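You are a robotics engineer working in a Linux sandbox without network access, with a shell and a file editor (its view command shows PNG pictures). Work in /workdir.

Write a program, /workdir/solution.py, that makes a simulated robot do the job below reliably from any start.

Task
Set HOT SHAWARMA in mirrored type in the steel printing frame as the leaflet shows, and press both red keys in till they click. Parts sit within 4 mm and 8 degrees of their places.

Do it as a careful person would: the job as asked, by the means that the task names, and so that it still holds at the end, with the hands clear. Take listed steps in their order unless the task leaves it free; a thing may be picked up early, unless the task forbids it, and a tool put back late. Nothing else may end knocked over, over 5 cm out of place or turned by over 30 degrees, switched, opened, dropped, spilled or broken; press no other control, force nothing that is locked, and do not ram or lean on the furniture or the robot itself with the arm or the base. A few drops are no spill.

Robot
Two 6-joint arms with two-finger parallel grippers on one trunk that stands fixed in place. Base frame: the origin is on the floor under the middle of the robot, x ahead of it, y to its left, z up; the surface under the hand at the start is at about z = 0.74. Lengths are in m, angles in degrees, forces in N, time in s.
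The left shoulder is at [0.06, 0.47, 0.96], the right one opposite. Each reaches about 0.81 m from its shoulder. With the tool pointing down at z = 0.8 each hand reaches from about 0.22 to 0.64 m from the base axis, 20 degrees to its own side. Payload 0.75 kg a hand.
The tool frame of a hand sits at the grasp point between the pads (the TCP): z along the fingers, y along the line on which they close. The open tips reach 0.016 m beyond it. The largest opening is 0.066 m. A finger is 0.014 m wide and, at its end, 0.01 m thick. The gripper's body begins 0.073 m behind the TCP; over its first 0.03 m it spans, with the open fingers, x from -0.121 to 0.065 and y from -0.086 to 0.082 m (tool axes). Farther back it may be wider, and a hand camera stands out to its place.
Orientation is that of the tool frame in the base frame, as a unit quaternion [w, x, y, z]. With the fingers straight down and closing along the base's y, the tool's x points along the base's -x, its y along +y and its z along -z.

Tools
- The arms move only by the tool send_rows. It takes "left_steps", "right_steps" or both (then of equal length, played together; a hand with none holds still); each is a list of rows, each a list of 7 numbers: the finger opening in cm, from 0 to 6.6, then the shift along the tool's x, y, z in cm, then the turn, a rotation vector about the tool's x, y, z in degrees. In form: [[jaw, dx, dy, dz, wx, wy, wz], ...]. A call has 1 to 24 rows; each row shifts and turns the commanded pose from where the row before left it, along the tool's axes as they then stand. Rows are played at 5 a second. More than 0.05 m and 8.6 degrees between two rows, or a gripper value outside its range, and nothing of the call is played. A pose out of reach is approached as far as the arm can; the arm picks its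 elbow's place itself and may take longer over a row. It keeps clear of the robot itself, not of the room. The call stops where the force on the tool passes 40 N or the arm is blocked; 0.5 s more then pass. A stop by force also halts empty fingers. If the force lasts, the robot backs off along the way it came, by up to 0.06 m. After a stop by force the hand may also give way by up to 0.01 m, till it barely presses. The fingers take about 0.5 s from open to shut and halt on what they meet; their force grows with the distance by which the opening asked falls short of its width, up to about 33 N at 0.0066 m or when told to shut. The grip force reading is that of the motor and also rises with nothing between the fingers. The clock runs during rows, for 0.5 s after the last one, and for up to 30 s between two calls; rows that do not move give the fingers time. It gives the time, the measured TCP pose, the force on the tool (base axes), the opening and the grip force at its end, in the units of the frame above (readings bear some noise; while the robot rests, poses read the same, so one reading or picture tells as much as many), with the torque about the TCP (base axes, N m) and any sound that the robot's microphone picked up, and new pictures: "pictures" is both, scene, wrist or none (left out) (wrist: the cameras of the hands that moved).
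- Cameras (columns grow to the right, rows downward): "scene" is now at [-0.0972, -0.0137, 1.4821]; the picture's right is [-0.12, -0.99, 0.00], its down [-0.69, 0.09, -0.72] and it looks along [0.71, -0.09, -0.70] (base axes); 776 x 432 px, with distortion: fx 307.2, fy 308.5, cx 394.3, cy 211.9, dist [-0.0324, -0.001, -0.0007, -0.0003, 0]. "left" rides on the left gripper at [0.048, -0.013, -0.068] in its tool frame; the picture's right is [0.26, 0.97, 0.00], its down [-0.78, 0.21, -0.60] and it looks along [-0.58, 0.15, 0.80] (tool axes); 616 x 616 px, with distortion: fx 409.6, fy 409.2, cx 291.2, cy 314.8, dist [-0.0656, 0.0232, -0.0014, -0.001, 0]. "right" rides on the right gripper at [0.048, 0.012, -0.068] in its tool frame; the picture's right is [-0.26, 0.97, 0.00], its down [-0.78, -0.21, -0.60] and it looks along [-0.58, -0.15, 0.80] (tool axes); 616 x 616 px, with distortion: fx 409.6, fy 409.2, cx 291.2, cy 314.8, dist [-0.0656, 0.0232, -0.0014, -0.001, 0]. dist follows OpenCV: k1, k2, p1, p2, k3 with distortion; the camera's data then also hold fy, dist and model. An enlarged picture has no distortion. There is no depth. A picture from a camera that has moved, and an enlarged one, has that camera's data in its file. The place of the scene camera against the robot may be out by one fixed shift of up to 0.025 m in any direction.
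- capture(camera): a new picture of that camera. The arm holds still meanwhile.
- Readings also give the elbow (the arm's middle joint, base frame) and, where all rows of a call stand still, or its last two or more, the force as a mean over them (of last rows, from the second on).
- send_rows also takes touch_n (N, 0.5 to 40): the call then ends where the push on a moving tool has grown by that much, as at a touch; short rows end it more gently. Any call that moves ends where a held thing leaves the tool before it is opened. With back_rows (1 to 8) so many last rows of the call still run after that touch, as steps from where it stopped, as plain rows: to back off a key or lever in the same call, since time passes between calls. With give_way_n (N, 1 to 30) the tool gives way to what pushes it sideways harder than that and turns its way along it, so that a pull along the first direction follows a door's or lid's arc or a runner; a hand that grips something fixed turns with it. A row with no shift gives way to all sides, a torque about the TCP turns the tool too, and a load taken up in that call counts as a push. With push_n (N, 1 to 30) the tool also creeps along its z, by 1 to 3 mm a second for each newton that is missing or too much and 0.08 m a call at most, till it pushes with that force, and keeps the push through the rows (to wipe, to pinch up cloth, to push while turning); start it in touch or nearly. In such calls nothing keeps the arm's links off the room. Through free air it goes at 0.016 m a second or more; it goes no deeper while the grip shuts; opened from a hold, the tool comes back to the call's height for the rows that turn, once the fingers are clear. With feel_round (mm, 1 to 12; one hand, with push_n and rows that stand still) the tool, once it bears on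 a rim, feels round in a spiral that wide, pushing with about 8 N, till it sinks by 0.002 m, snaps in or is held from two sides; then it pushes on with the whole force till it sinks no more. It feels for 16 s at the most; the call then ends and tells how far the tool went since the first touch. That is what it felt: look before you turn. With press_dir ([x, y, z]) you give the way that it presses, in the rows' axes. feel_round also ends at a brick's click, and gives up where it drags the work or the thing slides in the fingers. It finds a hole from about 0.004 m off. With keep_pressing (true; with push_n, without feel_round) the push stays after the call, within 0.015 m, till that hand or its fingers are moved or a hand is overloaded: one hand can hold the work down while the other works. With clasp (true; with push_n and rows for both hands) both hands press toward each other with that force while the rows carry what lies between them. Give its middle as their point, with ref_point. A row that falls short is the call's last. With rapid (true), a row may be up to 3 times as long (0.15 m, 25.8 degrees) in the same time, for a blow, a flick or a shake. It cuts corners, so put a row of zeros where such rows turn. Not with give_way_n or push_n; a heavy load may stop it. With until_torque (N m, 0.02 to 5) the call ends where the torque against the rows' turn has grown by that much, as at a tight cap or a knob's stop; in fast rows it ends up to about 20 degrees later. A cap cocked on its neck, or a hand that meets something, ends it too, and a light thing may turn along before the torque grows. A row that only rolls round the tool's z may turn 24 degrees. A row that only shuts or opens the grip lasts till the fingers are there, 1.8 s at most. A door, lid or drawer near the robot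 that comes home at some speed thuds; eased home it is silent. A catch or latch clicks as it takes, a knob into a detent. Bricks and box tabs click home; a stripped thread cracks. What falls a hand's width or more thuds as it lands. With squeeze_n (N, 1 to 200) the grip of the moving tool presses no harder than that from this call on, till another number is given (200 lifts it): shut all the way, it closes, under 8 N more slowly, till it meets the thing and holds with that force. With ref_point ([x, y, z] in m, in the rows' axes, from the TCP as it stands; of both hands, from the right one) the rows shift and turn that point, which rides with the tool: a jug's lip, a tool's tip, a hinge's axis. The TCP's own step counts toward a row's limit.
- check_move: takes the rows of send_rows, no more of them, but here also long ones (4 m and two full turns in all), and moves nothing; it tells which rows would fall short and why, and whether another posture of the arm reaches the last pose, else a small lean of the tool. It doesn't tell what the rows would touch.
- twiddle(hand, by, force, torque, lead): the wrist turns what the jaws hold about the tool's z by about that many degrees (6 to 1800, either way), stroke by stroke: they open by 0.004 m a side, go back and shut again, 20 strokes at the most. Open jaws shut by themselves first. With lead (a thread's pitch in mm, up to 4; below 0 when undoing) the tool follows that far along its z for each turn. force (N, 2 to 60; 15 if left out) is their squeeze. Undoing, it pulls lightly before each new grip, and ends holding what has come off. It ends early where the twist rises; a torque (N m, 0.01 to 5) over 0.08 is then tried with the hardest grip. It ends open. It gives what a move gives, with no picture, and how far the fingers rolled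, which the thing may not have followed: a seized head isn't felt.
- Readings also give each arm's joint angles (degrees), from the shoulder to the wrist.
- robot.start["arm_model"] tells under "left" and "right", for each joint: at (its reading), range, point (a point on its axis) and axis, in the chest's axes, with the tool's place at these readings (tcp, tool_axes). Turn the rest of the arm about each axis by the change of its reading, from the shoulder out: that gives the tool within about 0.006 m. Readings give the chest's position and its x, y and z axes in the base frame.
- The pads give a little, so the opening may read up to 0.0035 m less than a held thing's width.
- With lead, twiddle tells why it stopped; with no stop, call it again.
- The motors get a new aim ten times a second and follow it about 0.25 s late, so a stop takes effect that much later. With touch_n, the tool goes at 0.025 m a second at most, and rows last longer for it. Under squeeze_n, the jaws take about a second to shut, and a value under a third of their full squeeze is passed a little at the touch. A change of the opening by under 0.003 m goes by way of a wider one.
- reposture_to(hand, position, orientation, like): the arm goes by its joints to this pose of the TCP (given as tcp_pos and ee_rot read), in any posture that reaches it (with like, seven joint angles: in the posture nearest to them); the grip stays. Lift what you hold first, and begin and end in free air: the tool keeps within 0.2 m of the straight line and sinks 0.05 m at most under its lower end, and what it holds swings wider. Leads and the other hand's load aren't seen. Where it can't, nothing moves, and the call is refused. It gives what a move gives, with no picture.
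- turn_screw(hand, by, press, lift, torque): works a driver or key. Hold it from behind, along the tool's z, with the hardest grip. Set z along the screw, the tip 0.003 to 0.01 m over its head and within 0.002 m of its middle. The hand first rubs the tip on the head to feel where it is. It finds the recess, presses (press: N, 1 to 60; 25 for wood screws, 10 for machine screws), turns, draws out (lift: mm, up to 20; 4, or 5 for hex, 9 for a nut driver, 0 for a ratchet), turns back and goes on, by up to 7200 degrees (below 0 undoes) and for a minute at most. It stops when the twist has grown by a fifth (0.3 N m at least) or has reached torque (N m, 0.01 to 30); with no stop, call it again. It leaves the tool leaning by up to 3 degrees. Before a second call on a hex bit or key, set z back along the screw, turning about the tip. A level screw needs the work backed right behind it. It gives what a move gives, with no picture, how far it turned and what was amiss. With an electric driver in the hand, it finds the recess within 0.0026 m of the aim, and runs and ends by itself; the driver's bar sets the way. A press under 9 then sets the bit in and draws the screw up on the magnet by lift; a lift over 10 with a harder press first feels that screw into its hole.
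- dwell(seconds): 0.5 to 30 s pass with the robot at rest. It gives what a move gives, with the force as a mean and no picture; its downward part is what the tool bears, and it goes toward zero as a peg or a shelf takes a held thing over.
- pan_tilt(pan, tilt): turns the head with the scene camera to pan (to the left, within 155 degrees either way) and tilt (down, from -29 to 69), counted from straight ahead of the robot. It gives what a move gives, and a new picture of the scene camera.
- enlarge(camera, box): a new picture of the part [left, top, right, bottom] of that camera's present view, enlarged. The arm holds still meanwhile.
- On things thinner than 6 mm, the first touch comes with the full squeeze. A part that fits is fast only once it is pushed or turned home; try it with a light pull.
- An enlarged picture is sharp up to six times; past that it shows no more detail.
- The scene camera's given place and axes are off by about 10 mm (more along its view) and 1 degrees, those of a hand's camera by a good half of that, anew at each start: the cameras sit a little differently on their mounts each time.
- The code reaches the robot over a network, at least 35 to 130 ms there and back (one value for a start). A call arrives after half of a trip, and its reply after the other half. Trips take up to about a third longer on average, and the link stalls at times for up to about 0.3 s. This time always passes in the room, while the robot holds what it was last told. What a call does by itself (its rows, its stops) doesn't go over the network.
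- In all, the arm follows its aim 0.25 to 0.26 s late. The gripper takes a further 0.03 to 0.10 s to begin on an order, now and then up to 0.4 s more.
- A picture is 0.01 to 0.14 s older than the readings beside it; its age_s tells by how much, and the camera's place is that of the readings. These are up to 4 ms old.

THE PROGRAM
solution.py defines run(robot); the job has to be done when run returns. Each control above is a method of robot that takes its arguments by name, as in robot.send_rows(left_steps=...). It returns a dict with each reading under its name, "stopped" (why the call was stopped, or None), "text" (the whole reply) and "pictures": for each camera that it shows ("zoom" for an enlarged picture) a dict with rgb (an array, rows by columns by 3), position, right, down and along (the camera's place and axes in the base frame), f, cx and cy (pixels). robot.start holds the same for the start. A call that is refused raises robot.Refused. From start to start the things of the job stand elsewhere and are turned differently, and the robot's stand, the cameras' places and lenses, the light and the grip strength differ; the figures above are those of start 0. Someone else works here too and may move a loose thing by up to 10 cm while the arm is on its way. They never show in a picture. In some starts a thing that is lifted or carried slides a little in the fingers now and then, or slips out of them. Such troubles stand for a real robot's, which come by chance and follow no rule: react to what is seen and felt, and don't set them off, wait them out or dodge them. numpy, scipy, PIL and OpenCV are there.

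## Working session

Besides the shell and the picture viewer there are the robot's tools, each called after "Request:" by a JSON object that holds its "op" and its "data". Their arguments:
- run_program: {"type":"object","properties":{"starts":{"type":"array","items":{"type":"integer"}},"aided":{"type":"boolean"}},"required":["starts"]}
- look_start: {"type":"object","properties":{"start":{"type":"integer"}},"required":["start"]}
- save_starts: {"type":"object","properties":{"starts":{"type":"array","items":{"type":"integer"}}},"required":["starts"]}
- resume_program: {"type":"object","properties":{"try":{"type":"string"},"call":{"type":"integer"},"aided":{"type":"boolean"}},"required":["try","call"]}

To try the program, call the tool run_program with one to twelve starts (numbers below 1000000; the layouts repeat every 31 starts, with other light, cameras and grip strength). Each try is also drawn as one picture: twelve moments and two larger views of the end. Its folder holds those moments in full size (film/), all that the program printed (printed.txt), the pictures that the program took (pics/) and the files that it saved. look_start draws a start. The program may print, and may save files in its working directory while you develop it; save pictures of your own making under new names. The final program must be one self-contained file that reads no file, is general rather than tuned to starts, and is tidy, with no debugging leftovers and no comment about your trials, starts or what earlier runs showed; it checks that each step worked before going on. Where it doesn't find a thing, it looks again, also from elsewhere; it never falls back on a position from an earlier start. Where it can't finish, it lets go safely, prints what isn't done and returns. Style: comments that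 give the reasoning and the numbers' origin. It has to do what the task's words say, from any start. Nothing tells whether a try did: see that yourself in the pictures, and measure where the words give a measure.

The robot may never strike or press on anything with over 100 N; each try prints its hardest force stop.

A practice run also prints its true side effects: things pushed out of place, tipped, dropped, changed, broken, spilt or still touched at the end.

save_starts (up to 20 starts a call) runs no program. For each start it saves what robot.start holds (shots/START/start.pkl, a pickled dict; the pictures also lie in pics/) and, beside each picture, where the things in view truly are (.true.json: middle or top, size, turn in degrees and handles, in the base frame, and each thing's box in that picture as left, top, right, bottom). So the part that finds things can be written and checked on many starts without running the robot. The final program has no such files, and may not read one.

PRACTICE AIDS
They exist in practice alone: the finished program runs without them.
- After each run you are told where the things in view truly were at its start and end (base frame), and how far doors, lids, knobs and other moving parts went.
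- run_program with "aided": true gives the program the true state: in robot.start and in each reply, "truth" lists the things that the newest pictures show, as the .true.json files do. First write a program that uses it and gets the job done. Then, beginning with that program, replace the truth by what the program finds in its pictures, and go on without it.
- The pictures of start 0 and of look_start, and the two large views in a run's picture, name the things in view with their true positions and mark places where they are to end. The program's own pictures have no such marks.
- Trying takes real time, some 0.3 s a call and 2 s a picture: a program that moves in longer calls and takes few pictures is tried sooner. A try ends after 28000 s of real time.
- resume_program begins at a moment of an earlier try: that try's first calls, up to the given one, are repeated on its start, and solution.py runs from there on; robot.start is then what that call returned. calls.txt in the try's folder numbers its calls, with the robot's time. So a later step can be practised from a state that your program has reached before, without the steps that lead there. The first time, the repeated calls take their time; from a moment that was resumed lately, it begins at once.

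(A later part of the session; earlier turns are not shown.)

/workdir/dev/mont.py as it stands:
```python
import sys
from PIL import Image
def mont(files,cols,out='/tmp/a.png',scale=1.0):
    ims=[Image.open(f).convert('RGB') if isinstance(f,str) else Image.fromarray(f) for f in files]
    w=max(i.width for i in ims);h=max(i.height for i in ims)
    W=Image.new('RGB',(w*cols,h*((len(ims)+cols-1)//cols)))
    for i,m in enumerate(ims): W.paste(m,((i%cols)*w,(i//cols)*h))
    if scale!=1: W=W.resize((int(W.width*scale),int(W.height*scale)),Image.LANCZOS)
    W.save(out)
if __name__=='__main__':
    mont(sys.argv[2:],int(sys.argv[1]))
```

```bash
cd /workdir && cat src/h_plan.py
```

```text
# ----------------------------------------------------------------------------
# Choosing an arm, a grasp and a way. Costs are 0 for what is easy and infinite for
# what cannot be done; setting a part down to grip it anew costs 8.
# ----------------------------------------------------------------------------

MIDDLE = np.array([0.41, 0.0, TABLE])    # where both hands work best


class Place:
    """Where a part belongs, in the frame's axes, and the places of its line."""

    def __init__(self, name, T, line):
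        self.name, self.T, self.line = name, T, line
        self.before = line[-1] if line else None
        self.part = None    # once it is filled: the part's pose as last seen, in the frame's axes
        self.locked = False
        self.failed = []    # what has been tried on it in vain

    def gap(self):
        """How far the part stands short of being packed against the closed end."""
        return self.T[0, 3] - self.part[0, 3]


def leaflet():
    """The places in the leaflet's order. Lines are filled from the end without the red marks."""
    lines = []
    for y, names in ((LINE_Y, ["spit", *"HOT", "spit", "key"]), (-LINE_Y, [*"SHAWARMA", "key"])):
        line, x = [], BED_HALF[0]
        for name in names:
            # Both spits turn their thick end to the word between them.
            yaw = np.pi if name == "spit" and not line else 0.0
            line.append(Place(name, shift(x - SIZE[name][0] / 2, y, BED) @ spin(z=yaw), line))
            x -= SIZE[name][0]
        lines.append(line)
    return [Place("bar", shift(z=BED), []), *lines[0][:-1], *lines[1][:-1], lines[0][-1], lines[1][-1]]


class Grasp:
    """A pinch from above, with the hand turned by `quarter` right angles against the part: even
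    ones take it across the line, as the frame demands. A `tilt` in the plane of the pads gains reach,
    and a `roll` across it some more. The pinch may be moved `aside` along the part, and where
    room is short it is made `tight`: narrow, and one or two steps higher. A part that has
    fallen over is taken by what is its top in that `stance`."""
    TILTS = np.arange(-15, 46, 5) * DEG

    def __init__(self, arm, name, quarter, tilt, aside=0.0, tight=0, roll=0.0, stance=STANCES[0]):
        self.arm, self.name, self.quarter, self.tilt, self.roll = arm, name, quarter, tilt, roll
        self.kind = (arm.side, quarter, np.sign(aside), tight, np.sign(roll))
        axes = stance @ spin(z=quarter * np.pi / 2)
        length, width, top = SIZE[name] @ np.abs(axes[:3, :3])
        self.width = width + (name in TYPE) * abs(axes[2, 1]) * (FACE - SHOULDER)
        self.opening = min(self.width + (6 if tight else 12) * MM + 6 * MM * abs(roll), WIDEST)
        self.lie = np.eye(4)    # the part's pose, from a spot on the table, when it is let go there
        self.cost = (tilt / (20 * DEG)) ** 2 + 15 * (aside / length) ** 2 + 3 * tight + abs(roll) / (4 * DEG)
        # Held by its top 9.5 mm, a block sinks almost to the bed before the fingertips meet the rim.
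        # A leaning pad's lower corner keeps that height, and the middle of what it covers keeps its place.
        height = top - (9.5 - 2.5 * tight) * MM + PAD_HALF * abs(np.sin(tilt))
        tip = shift(z=SIZE[name][2] / 2) @ axes @ shift(aside + (top - height) / 2 * np.tan(tilt), 0, height - top / 2)
        self.tool, self.squared = (tip @ spin(x=r) @ hand_pose((0, 0, 0), 0, (0, -tilt, 0)) @ shift(*-TIP)
                                   for r in (roll, 0))    # in the part's axes; a light part turns square with the pads

    @staticmethod
    def asides(name):
        """Steps along a part. The bar may have room for the fingers only near an end."""
        return (0, -1, 1, -2, 2, -3, 3) if name == "bar" else (0, -1, 1)

    @classmethod
    def for_frame(cls, arms, name):
        """The grasps that can set a part in its line, with the pads 2.5 mm clear of the block before it."""
        grasps = []
        for arm, quarter, tilt in itertools.product(arms, (0, 2), cls.TILTS):
            plain = cls(arm, name, quarter, tilt)
            most = SIZE[name][0] / 2 - 1.5 * MM
            asides = {(quarter - 1) * np.cos(yaw) * np.clip(plain.overhang(spin(z=yaw)) + 2.5 * MM, 0, most)
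                      for yaw in facings(name)}
            grasps += [cls(arm, name, quarter, tilt, aside) for aside in sorted(asides)]
        return grasps

    @classmethod
    def any_way(cls, arms, name):
        """All grasps that can lift a part."""
        quarters, kinds = range(0, 4, 1 + (name == "bar")), ((0, 0), (1, 0), (0, -20), (0, -10), (0, 10), (0, 20))
        ways = itertools.product(arms, quarters, cls.TILTS, cls.asides(name), kinds)
        return [cls(arm, name, quarter, tilt, aside * min(SIZE[name][quarter % 2] / 4, 22 * MM), tight, roll * DEG)
                for arm, quarter, tilt, aside, (tight, roll) in ways]

    @classmethod
    def righting(cls, arms, thing):
        """Grasps for a part that lies anyhow. Camera and bracket let the hand lean from -30 to 45 degrees
        over the table; swung from the one to the other, it tips the part so far that it falls onto its next side."""
        name, grasps = thing.name, []
        stance = max(STANCES, key=lambda stance: (thing.T @ stance)[2, 2])
        leans = [(tilt, tilt) for tilt in range(-30, 46, 15)] + [(45, -30), (-30, 45)]
        ways = itertools.product(arms, range(4), leans, cls.asides(name), range(3))
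        for arm, quarter, (tilt, lean), aside, tight in ways:
            grasp = cls(arm, name, quarter, tilt * DEG, aside * (22 if name == "bar" else 4) * MM, tight, stance=stance)
            lie = hand_pose((0, 0, 0), 0, (0, -lean * DEG, 0)) @ inv(grasp.tool)
            points = apply(lie, corners(name))
            grasp.lie = shift(*-points.mean(0)[:2], -points[:, 2].min()) @ lie
            grasp.cost += 25 * (1 - round(abs(lie[2, 2]) if name == "bar" else lie[2, 2]))
            if grasp.width < WIDEST - 6 * MM:
                grasps.append(grasp)
        return grasps

    def load(self):
        return apply(inv(self.tool), box_corners(*corners(self.name)[[0, -1]], 9 if self.name == "bar" else 3))

    def pad_sides(self):
        """Points along both edges of a pad, from its tip up, in the part's axes."""
        return apply(self.tool, TIP + [(x, 0, -back * MM) for x in (-PAD_HALF, PAD_HALF) for back in range(20)])

    def overhang(self, facing):
        """How far the pads stand out over the part's leading side, as far up as a neighbour would reach."""
        pads = apply(facing, self.pad_sides())
        return pads[pads[:, 2] < SHOULDER - 1 * MM, 0].max(initial=-1) - SIZE[self.name][0] / 2


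def facings(name):
    return (0, np.pi) if name in SAME_BOTH_WAYS else (0,)


class Entry:
    """How a held part goes into a slot with less play than the arm has scatter. It is rolled so that
    one edge hangs lower; that edge dips into the slot, well clear of its walls, and is brought
    sideways against one of them; there the part goes down and rights itself. Little slides under
    load, for the soft arm would stick. The bar is also pitched, to find one notch before the other.

    Steps are (x, y, z) of the part's underside from its place in mm, x towards the end that it is
    to touch and y towards its low side, then the shares of the full roll and pitch. A step of 3 mm
    in x or y feels for a wall; later steps count from where that was met."""

    def __init__(self, place, grasp, yaw, side):
        self.place, self.grasp, self.side = place, grasp, side
        self.facing = pose(place.T[:3, :3]) @ spin(z=yaw)
        bar = place.name == "bar"
        self.end = -np.sign((self.facing @ grasp.tool)[0, 0]) if bar else 1    # of the bar, the end in view
        self.roll, self.pitch = (15 * DEG, 3 * DEG) if bar else (11 * DEG, 0)
        # Pushing against the loose bar widens the slot.
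        self.cost = 3.0 * (side * place.T[1, 3] > 0) + (grasp.tilt / (14 * DEG)) ** 2
        self.cost += np.interp(self.overhang() / MM, (-2.4, -1, -0.9), (0, 5, np.inf))

    def overhang(self):
        """Pads that stand out over the block before would land on it, or pinch it too."""
        return self.grasp.overhang(self.facing) if self.place.before else -1.0

    def last_height(self):
        """How high the part still is when the fingertips are 2 mm over the rim."""
        tips = self.grasp.pad_sides()[:, 2].min()
        return 1.5 if self.place.name == "bar" else max((RIM - BED - tips) / MM + 2, 1.5)

    def steps(self):
        """The rim stands 12 mm over the bed; the low edge hangs 3 mm under the middle, the bar's 2 mm."""
        x, z = -7 - (max(self.place.before.gap() / MM, 0) if self.place.before else 0), self.last_height()
        if self.place.name == "bar":
            return [(-3.3, -4, 20, 1, 1), (-3.3, -4, 14, 1, 1), (3, -4, 14, 1, 1), (0.5, -4, 10, 1, 0),
                    (0, 3, 10, 1, 0), (-0.3, 0, 8, 0.75, 0), (-0.6, 0, z, 0, 0)]
        if self.place.name == "key":
            # Its slot is short as well, so it goes down along the last block.
            return [(x, -4, 18, 1, 0), (3, -4, 17, 1, 0), (0.5, -4, 11, 1, 0), (0, 3, 11, 1, 0),
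                    (-0.3, 0, 7, 0.8, 0), (-0.8, 0, z, 0, 0)]
        return [(x, -4, 19, 1, 0), (x, -4, 11, 1, 0), (x, 3, 11, 1, 0), (x, 0, max(z, 7), 0.8, 0),
                (x, 0, z, 0, 0), (3, 0, z, 0, 0)]

    def tool(self, frame, x, y, z, rolled=0, pitched=0):
        return (frame @ shift(*self.place.T[:3, 3]) @ shift(self.end * x * MM, self.side * y * MM, z * MM)
                @ spin(x=-self.side * self.roll * rolled) @ spin(y=self.end * self.pitch * pitched)
                @ self.facing @ self.grasp.tool)

    def where(self, frame):
        part = inv(frame) @ self.grasp.arm.tool @ inv(self.grasp.tool)
        return (part[:3, 3] - self.place.T[:3, 3]) * (self.end, self.side, 1) / MM


def strain(arm, T):
    """How awkward a pose of the tool is for the arm."""
    spare, bend = np.divide(arm.chain.margins(T), DEG)
    if not 2 < spare < 75 or bend < -10 or T[2, 2] > -np.cos(52 * DEG):
        return np.inf
    twist = abs(arm.chain.bearing(T)[1]) / DEG
    if twist > 160:
        return np.inf
    return (max(16 - spare, 0) / 6) ** 2 + (max(15 - bend, 0) / 8) ** 2 + (max(twist - 135, 0) / 20) ** 2


def crowding(relief, T, opening=None):
    """How near the hand comes to other things; the fingers count if their opening is given."""
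    fingers, body = (apply(T, points) for points in hand_points(opening or 0.0))
    cost = np.interp(relief.leeway(body), (0, 5 * MM, 20 * MM), (np.inf, 6, 0))
    cost += sum(price for margin, over, price in ((5, 1, np.inf), (10, 5, 5), (20, 12, 1))
                if relief.headroom(body, margin * MM).min() < over * MM)
    # Clutter is mostly lower than the map has it, so the fingers may feel their way down at its edge.
    for margin, price in ((0, 12), (2.5, 8), (5, 3)) if opening else ():
        share = np.mean(relief.headroom(fingers, margin * MM) < 0)
        cost += np.inf if margin == 0 and share > 0.15 else price * (share > 0) * (1 + 10 * share)
    return cost


def picks(grasps, thing, relief, tried):
    """Those of the grasps that can take a thing from where it is, with their costs.
    What has been `tried` there in vain costs more."""
    failed = [kind for at, kind in tried if np.linalg.norm(at - thing.middle) < 15 * MM]
    costs = {g: g.cost + strain(g.arm, thing.T @ g.tool) + 6 * failed.count(g.kind) for g in grasps}
    costs = {g: cost + crowding(relief, thing.T @ g.tool, g.opening) for g, cost in costs.items() if cost < np.inf}
    return {g: cost for g, cost in costs.items() if cost < np.inf}


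def best_entry(grasp, place, frame, relief):
    best = (np.inf, None)
    for yaw, side in itertools.product(facings(place.name), (-1, 1)):
        entry = Entry(place, grasp, yaw, side)
        poses = [entry.tool(frame, -4, -4, 12, 1), entry.tool(frame, 2, 2, 3)]
        cost = entry.cost + 2 * max(strain(grasp.arm, T) for T in poses)
        if cost < best[0]:
            best = min(best, (cost + max(crowding(relief, T) for T in poses), entry), key=lambda o: o[0])
    return best


def best_rest(firsts, seconds, near, relief):
    """Where on the bare table one of the first grasps can leave a part for one of the second.
    Both are given with their costs; the answer is the cost, the first grasp and the part's pose."""
    def few(costs):
        kinds = {}
        for grasp in sorted(costs, key=costs.get):
            kinds.setdefault((grasp.arm, grasp.quarter, round(grasp.lie[2, 2])), (costs[grasp], grasp))
        return list(kinds.values())

    def rate(grasps, T):
        return [(cost + strain(g.arm, T @ g.lie @ g.squared), g) for cost, g in grasps]

    firsts, seconds = few(firsts), few(seconds)
    spots = Grid((0.25, -0.33), (0.56, 0.3), 0.02).points(TABLE + MM).reshape(-1, 3)
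    spots = spots[relief.headroom(spots, 22 * MM) > 0]
    options = []
    for spot, yaw in itertools.product(spots[::len(spots) // 70 + 1], np.arange(0, 360, 30) * DEG):
        T = on_table(*spot[:2], yaw)
        then, second = min(rate(seconds, T), key=lambda o: o[0], default=(np.inf, None))
        then += 6 * np.linalg.norm(spot - near)
        options += [(cost + then, first, second, T) for cost, first in rate(firsts, T)]
    best = (np.inf, None, None)
    for cost, first, second, T in sorted(options, key=lambda o: o[0]):
        if cost >= best[0]:
            break
        if relief.headroom(apply(T @ first.lie @ first.tool, first.load()) + MM * UP, 10 * MM).min() > 0:
            cost += sum(crowding(relief, T @ g.lie @ g.squared, g.opening) for g in (first, second))
            best = min(best, (cost, first, T @ first.lie), key=lambda o: o[0])
    return best


def best_stroke(arms, thing, ways, relief, tipping=False):
    """How to draw an edge of the closed fingertips 23 mm over a part's top, in one of these directions and
    towards free room: the cost, the arm, and the tool's first and last pose in the part's axes. So touched, a part
    slides. For `tipping` the bar off its side, the sloping ends of the fingers bear on its leading edge instead."""
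    core = apply(thing.T, box_corners(*corners(thing.name, -2 * MM)[[0, -1]], 9) + 2 * MM * UP)
    depth = cast(thing.name, boxes(thing.name)[0], thing.T[None], thing.middle + UP, np.float32([-UP]))[0].item()
    top = thing.middle + (1 - depth) * UP
    options = []
    whims = np.random.default_rng().random(len(ways)) * 3    # so that a second stroke differs from the first
    for way, whim in zip(ways, whims):
        move = spin(z=way)[:3, 0] * 23 * MM
        price = sum(50 * np.mean(relief.headroom(core + move * share, 0) < 0) for share in (0.3, 0.6, 1, 1.4))
        price += whim + 40 * (np.linalg.norm(top + move - MIDDLE) - np.linalg.norm(top - MIDDLE))
        for arm, half, tilt in itertools.product(arms, (0, np.pi), (-15, 15, 30, 45)):
            if tipping and not -45 < tilt * np.cos(half) < 0:
                continue
            ahead, edge = (SIZE["bar"][2] / 2, 0) if tipping else (0, np.sign(tilt) * PAD_HALF)
            T = (shift(*top) @ spin(z=way) @ hand_pose((ahead, 0, 0), 0) @ spin(z=half) @ spin(y=-tilt * DEG)
                 @ shift(*-TIP) @ shift(-edge))
            ends = np.array([T, shift(*move) @ T])
            cost = sum(strain(arm, P) + crowding(relief, shift(z=2 * MM) @ P, 1 * MM) for P in ends)
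            options.append((price + abs(tilt) / 15 + cost, arm, inv(thing.T) @ ends))
    return min(options, key=lambda o: o[0])


def route(arm, goal, relief, load):
    """Poses from where the tool is to the goal, high enough for hand and load to clear everything
    by 12 mm. Near a leaflet the hand may have to draw back before it turns."""
    start = arm.tool
    hand = np.vstack([*hand_points(max(arm.opening, round(arm.width, 2))), *load])
    best = (np.inf, None)
    for back in (0, 0.05, 0.1, 0.16):
        stops = [start] + [shift(x=-np.clip(T[0, 3] - 0.38, 0, back)) @ T for T in (start, goal)] + [goal]
        poses = [start] + [T for a, b in zip(stops, stops[1:]) for T in arm.chain.way(a, b, 0.015)]
        points = np.array([apply(T, hand) for T in poses])
        lift, leeway = np.clip(12 * MM - relief.headroom(points, 10 * MM).min(), 0, 0.15), relief.leeway(points)
        cost = lift + 0.1 * back + 20 * max(0, min(leeway[0], leeway[-1], 0.02) - leeway.min() - 3 * MM)
        if cost < best[0]:
            best = (cost, [shift(z=lift) @ T for T in stops] + [goal])
    return best[1]
```

```bash
cd /workdir && grep -vE "STILL|MOVING|placed #(5[5-9]|6)" runs/038_start110/log.txt | tail -45 | head -32 | cut -c1-220; ls runs/038_start110 | head -100 | tr '\n' ' '
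```

```text
placed #53 spit 0.94/190 [-5.4 -0.1  0.3 -0.2  0.1  0.1]
placed #53 S 0.96/72 [ 4.1 -0.4  0.1  0.1 -0.4  0.1]
placed #53 H 1.00/80 [ 4.2 -0.5  0.   0.1 -0.6  0.1]
placed #53 A 0.96/75 [-4.2  0.4  0.1  0.1  0.4  0.1]
placed #53 W 0.96/104 [-4.2  0.2  0.1 -0.2  0.   0.2]
placed #53 A 0.92/75 [-4.5  0.3  0.  -0.1  0.3  0.1]
placed #53 R 0.93/82 [-4.5  0.2 -0.1  0.2  0.3  0.4]
placed #53 M 0.96/106 [-4.7 -0.  -0.   0.1  0.3  0.1]
placed #53 A 0.93/75 [-4.8  0.2  0.  -0.1  0.1  0.3]
plan key 2.9 ('left', 2) -1.0 0 5.0 0.0 0.1
pick #54 key 0.99/76 [-3.1 -0.8 -1.1 -0.   0.1  0.6]
held #55 key 1.00/42 [ 0.1  0.  -0.8  0.3  2.  -0.3]
frame #55 f 0.73/196 [-3.4  1.  -0.6 -0.2 -0.1 -0.1]
steps [-12.4  -3.3  16.9] [ 0.5 -1.4 16.7] [-0.2 -1.4 12.7] [ 0.6 -0.4 11.5] [-0.4 -1.2  6.1] [-1.2 -0.3  1.3] -2.0
frame #56 f 0.64/502 [ 3.5 -0.9  0.3 -0.  -0.   0.1]
frame #57 f 0.53/160 [-0.3  0.  -1.3  0.1  0.  -0.3]
press right 2 -1 [-0.2  1.1  2.6] [ 0.  -0.3  2.1] 1
frame #58 f 0.62/168 [ 0.5 -0.1  0.7 -0.2 -0.2  0.2]
press right 2 -1 [ 0.  -0.9  3. ] [ 0.2 -0.3  3.3] 1
press right 2 2 [0.3 2.5 3.1] [-0.9 -3.8  5.7] 1
press right 2 5 [0.5 2.8 2.8] [-1.  -0.6 10.6] 1
press right 2 9 [0.7 3.5 2.6] [-2.1 -3.3 17.6] 1
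press right 2 14 [1.  3.7 2.6] [-1.7 -4.9 21.5] 1
Trouble: a key does not click
TROUBLE [270. -62. 812.]
frame #59 f 0.63/502 [ 5.5 -4.3  0.5  0.   0.  -2.8]
survey [ 287.5 -146.4  740. ] EN
frame #60 f 0.64/510 [ 0.  -0.1  0.5  0.  -0.  -0.1]
frame #61 f 0.51/255 [ 2.1  1.7 -0.6 -0.3 -0.2  0.1]
press left 0 -1 [-2.  -1.9  3.6] [-1.7  4.4  0.8] 0
press left 0 2 [-2.  -2.   3.6] [-1.6  3.8  7.8] 0
press left 0 5 [-1.9 -1.9  3.6] [-2.7  3.4 10.4] 0
cal.st calls.txt end.st film film.png fits.pkl log.txt pics printed.txt solution.py v001.jpg v002.jpg v003.jpg v004.jpg v005.jpg v006.jpg v007.jpg v008.jpg v009.jpg v010.jpg v011.jpg v012.jpg v013.jpg v014.jpg v015.jpg v016.jpg v017.jpg v018.jpg v019.jpg v020.jpg v021.jpg v022.jpg v023.jpg v024.jpg v025.jpg v026.jpg v027.jpg v028.jpg v029.jpg v030.jpg v031.jpg v032.jpg v033.jpg v034.jpg v035.jpg v036.jpg v037.jpg v038.jpg v039.jpg v040.jpg v041.jpg v042.jpg v043.jpg v044.jpg v045.jpg v046.jpg v047.jpg v048.jpg v049.jpg v050.jpg v051.jpg v052.jpg v053.jpg v054.jpg v055.jpg v056.jpg v057.jpg v058.jpg v059.jpg v060.jpg v061.jpg v062.jpg v063.jpg v064.jpg v065.jpg 
```

```bash
cd /workdir && python3 dev/mont.py 3 runs/038_start110/v057.jpg runs/038_start110/v058.jpg runs/038_start110/v061.jpg runs/038_start110/v064.jpg runs/038_start110/v060.jpg runs/038_start110/v065.jpg
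```

```text
(no output)
```

View /tmp/a.png

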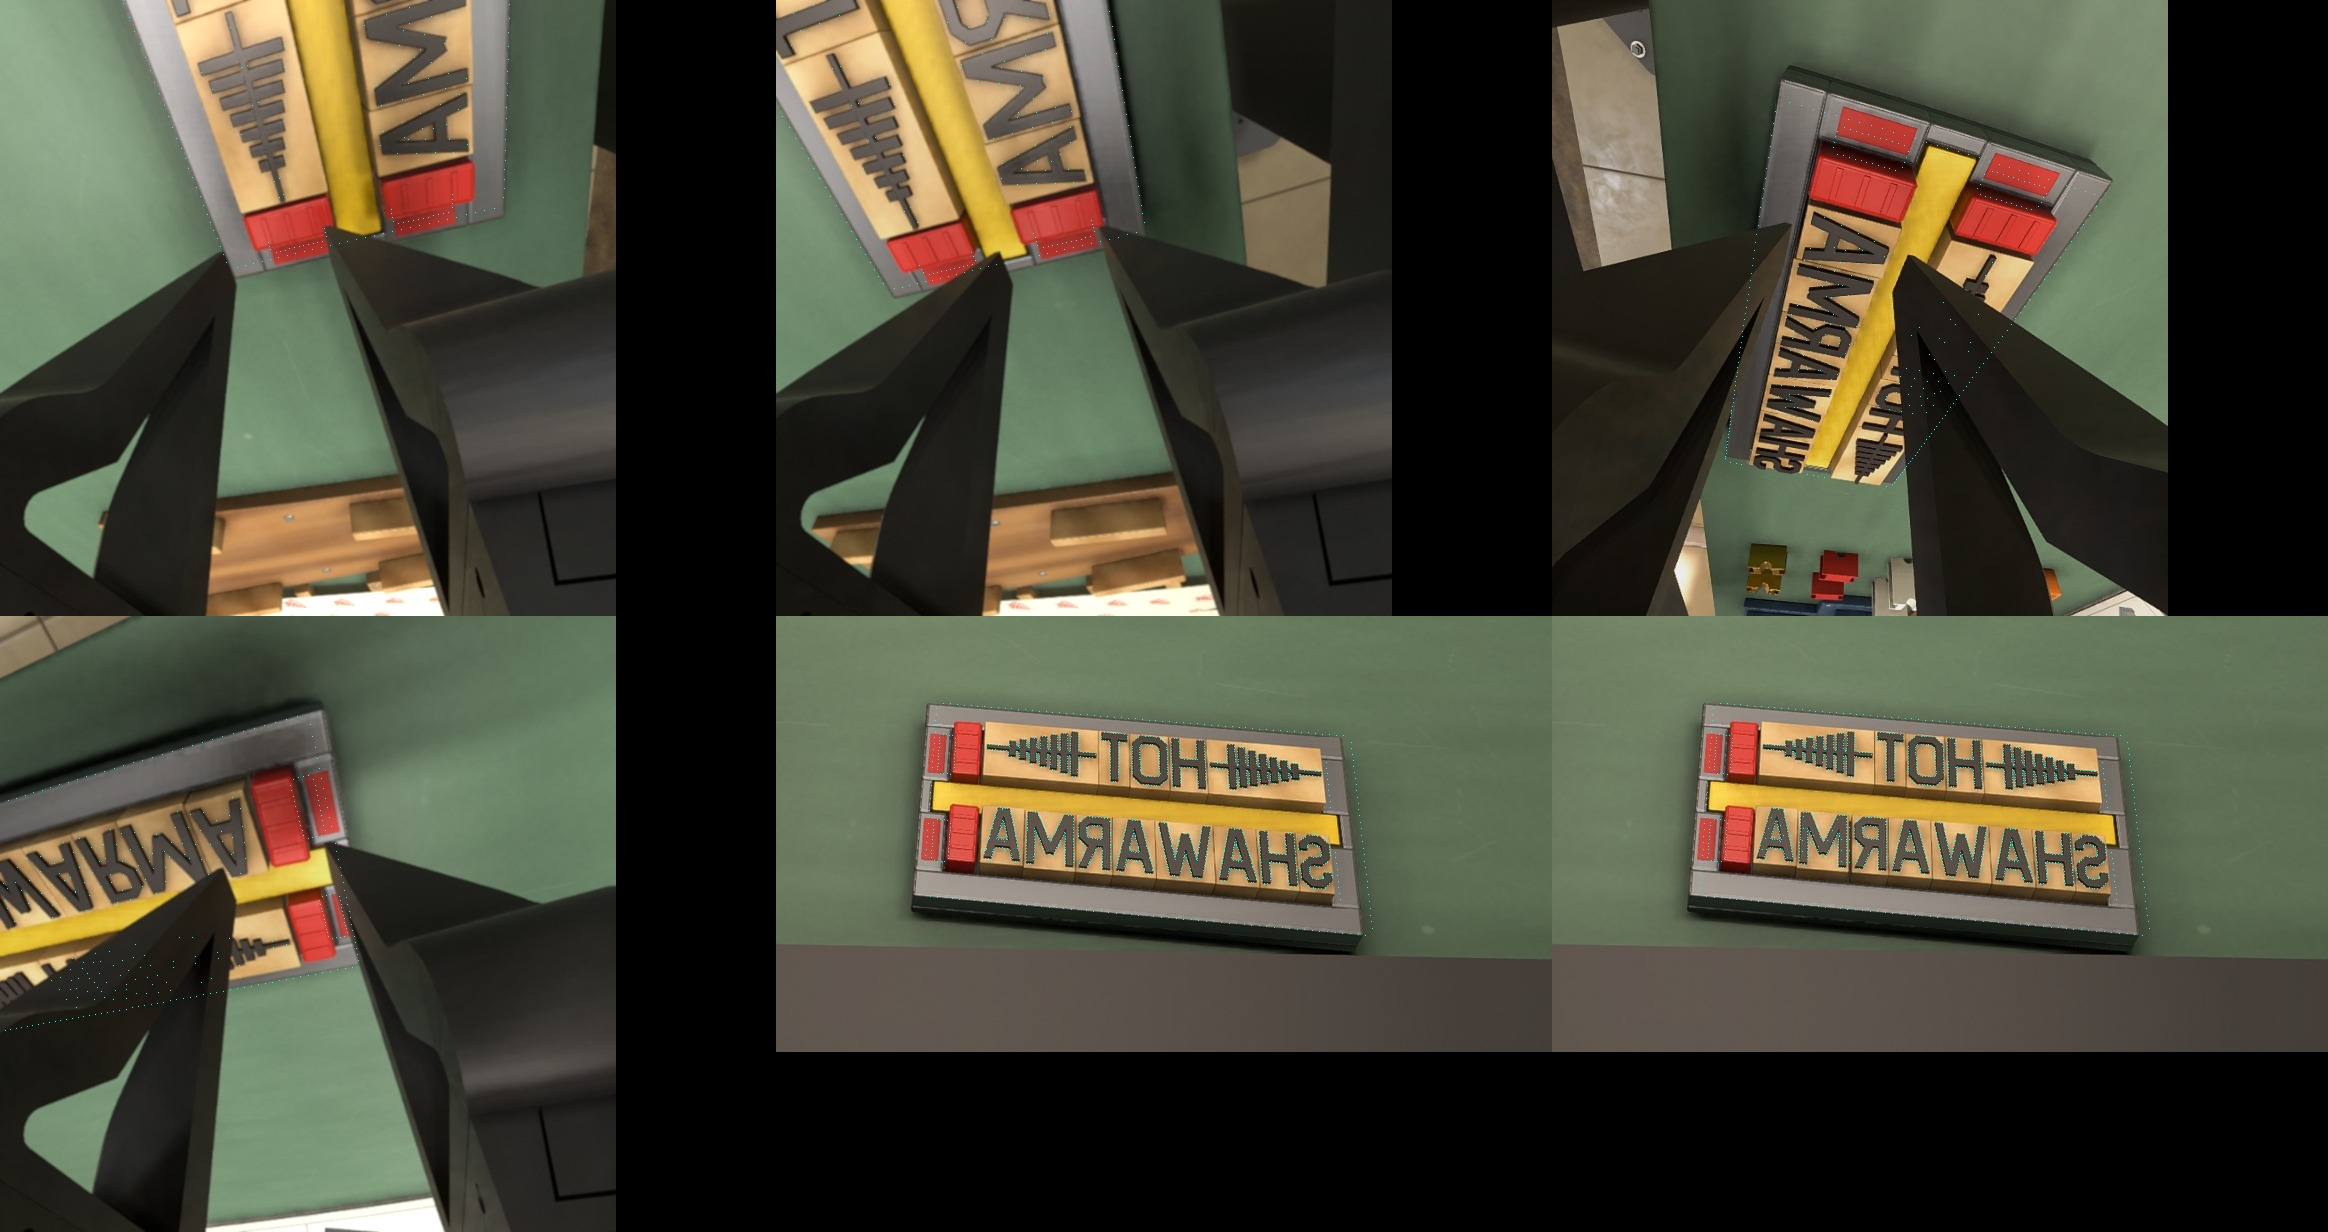

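```bash
cd /workdir && python3 - <<'E'
import cv2,numpy as np
d='runs/038_start110/'
a=cv2.imread(d+'v060.jpg')[70:350,120:620];a=cv2.resize(a,None,fx=3,fy=3,interpolation=cv2.INTER_CUBIC)
b=cv2.imread(d+'v058.jpg')[100:320,80:400];c=cv2.imread(d+'v061.jpg')[50:270,220:400]
b=cv2.resize(np.hstack([b,c]),None,fx=3,fy=3,interpolation=cv2.INTER_CUBIC)
cv2.imwrite('/tmp/a.png',np.vstack([a,b]))
E
```

```text
(no output)
```

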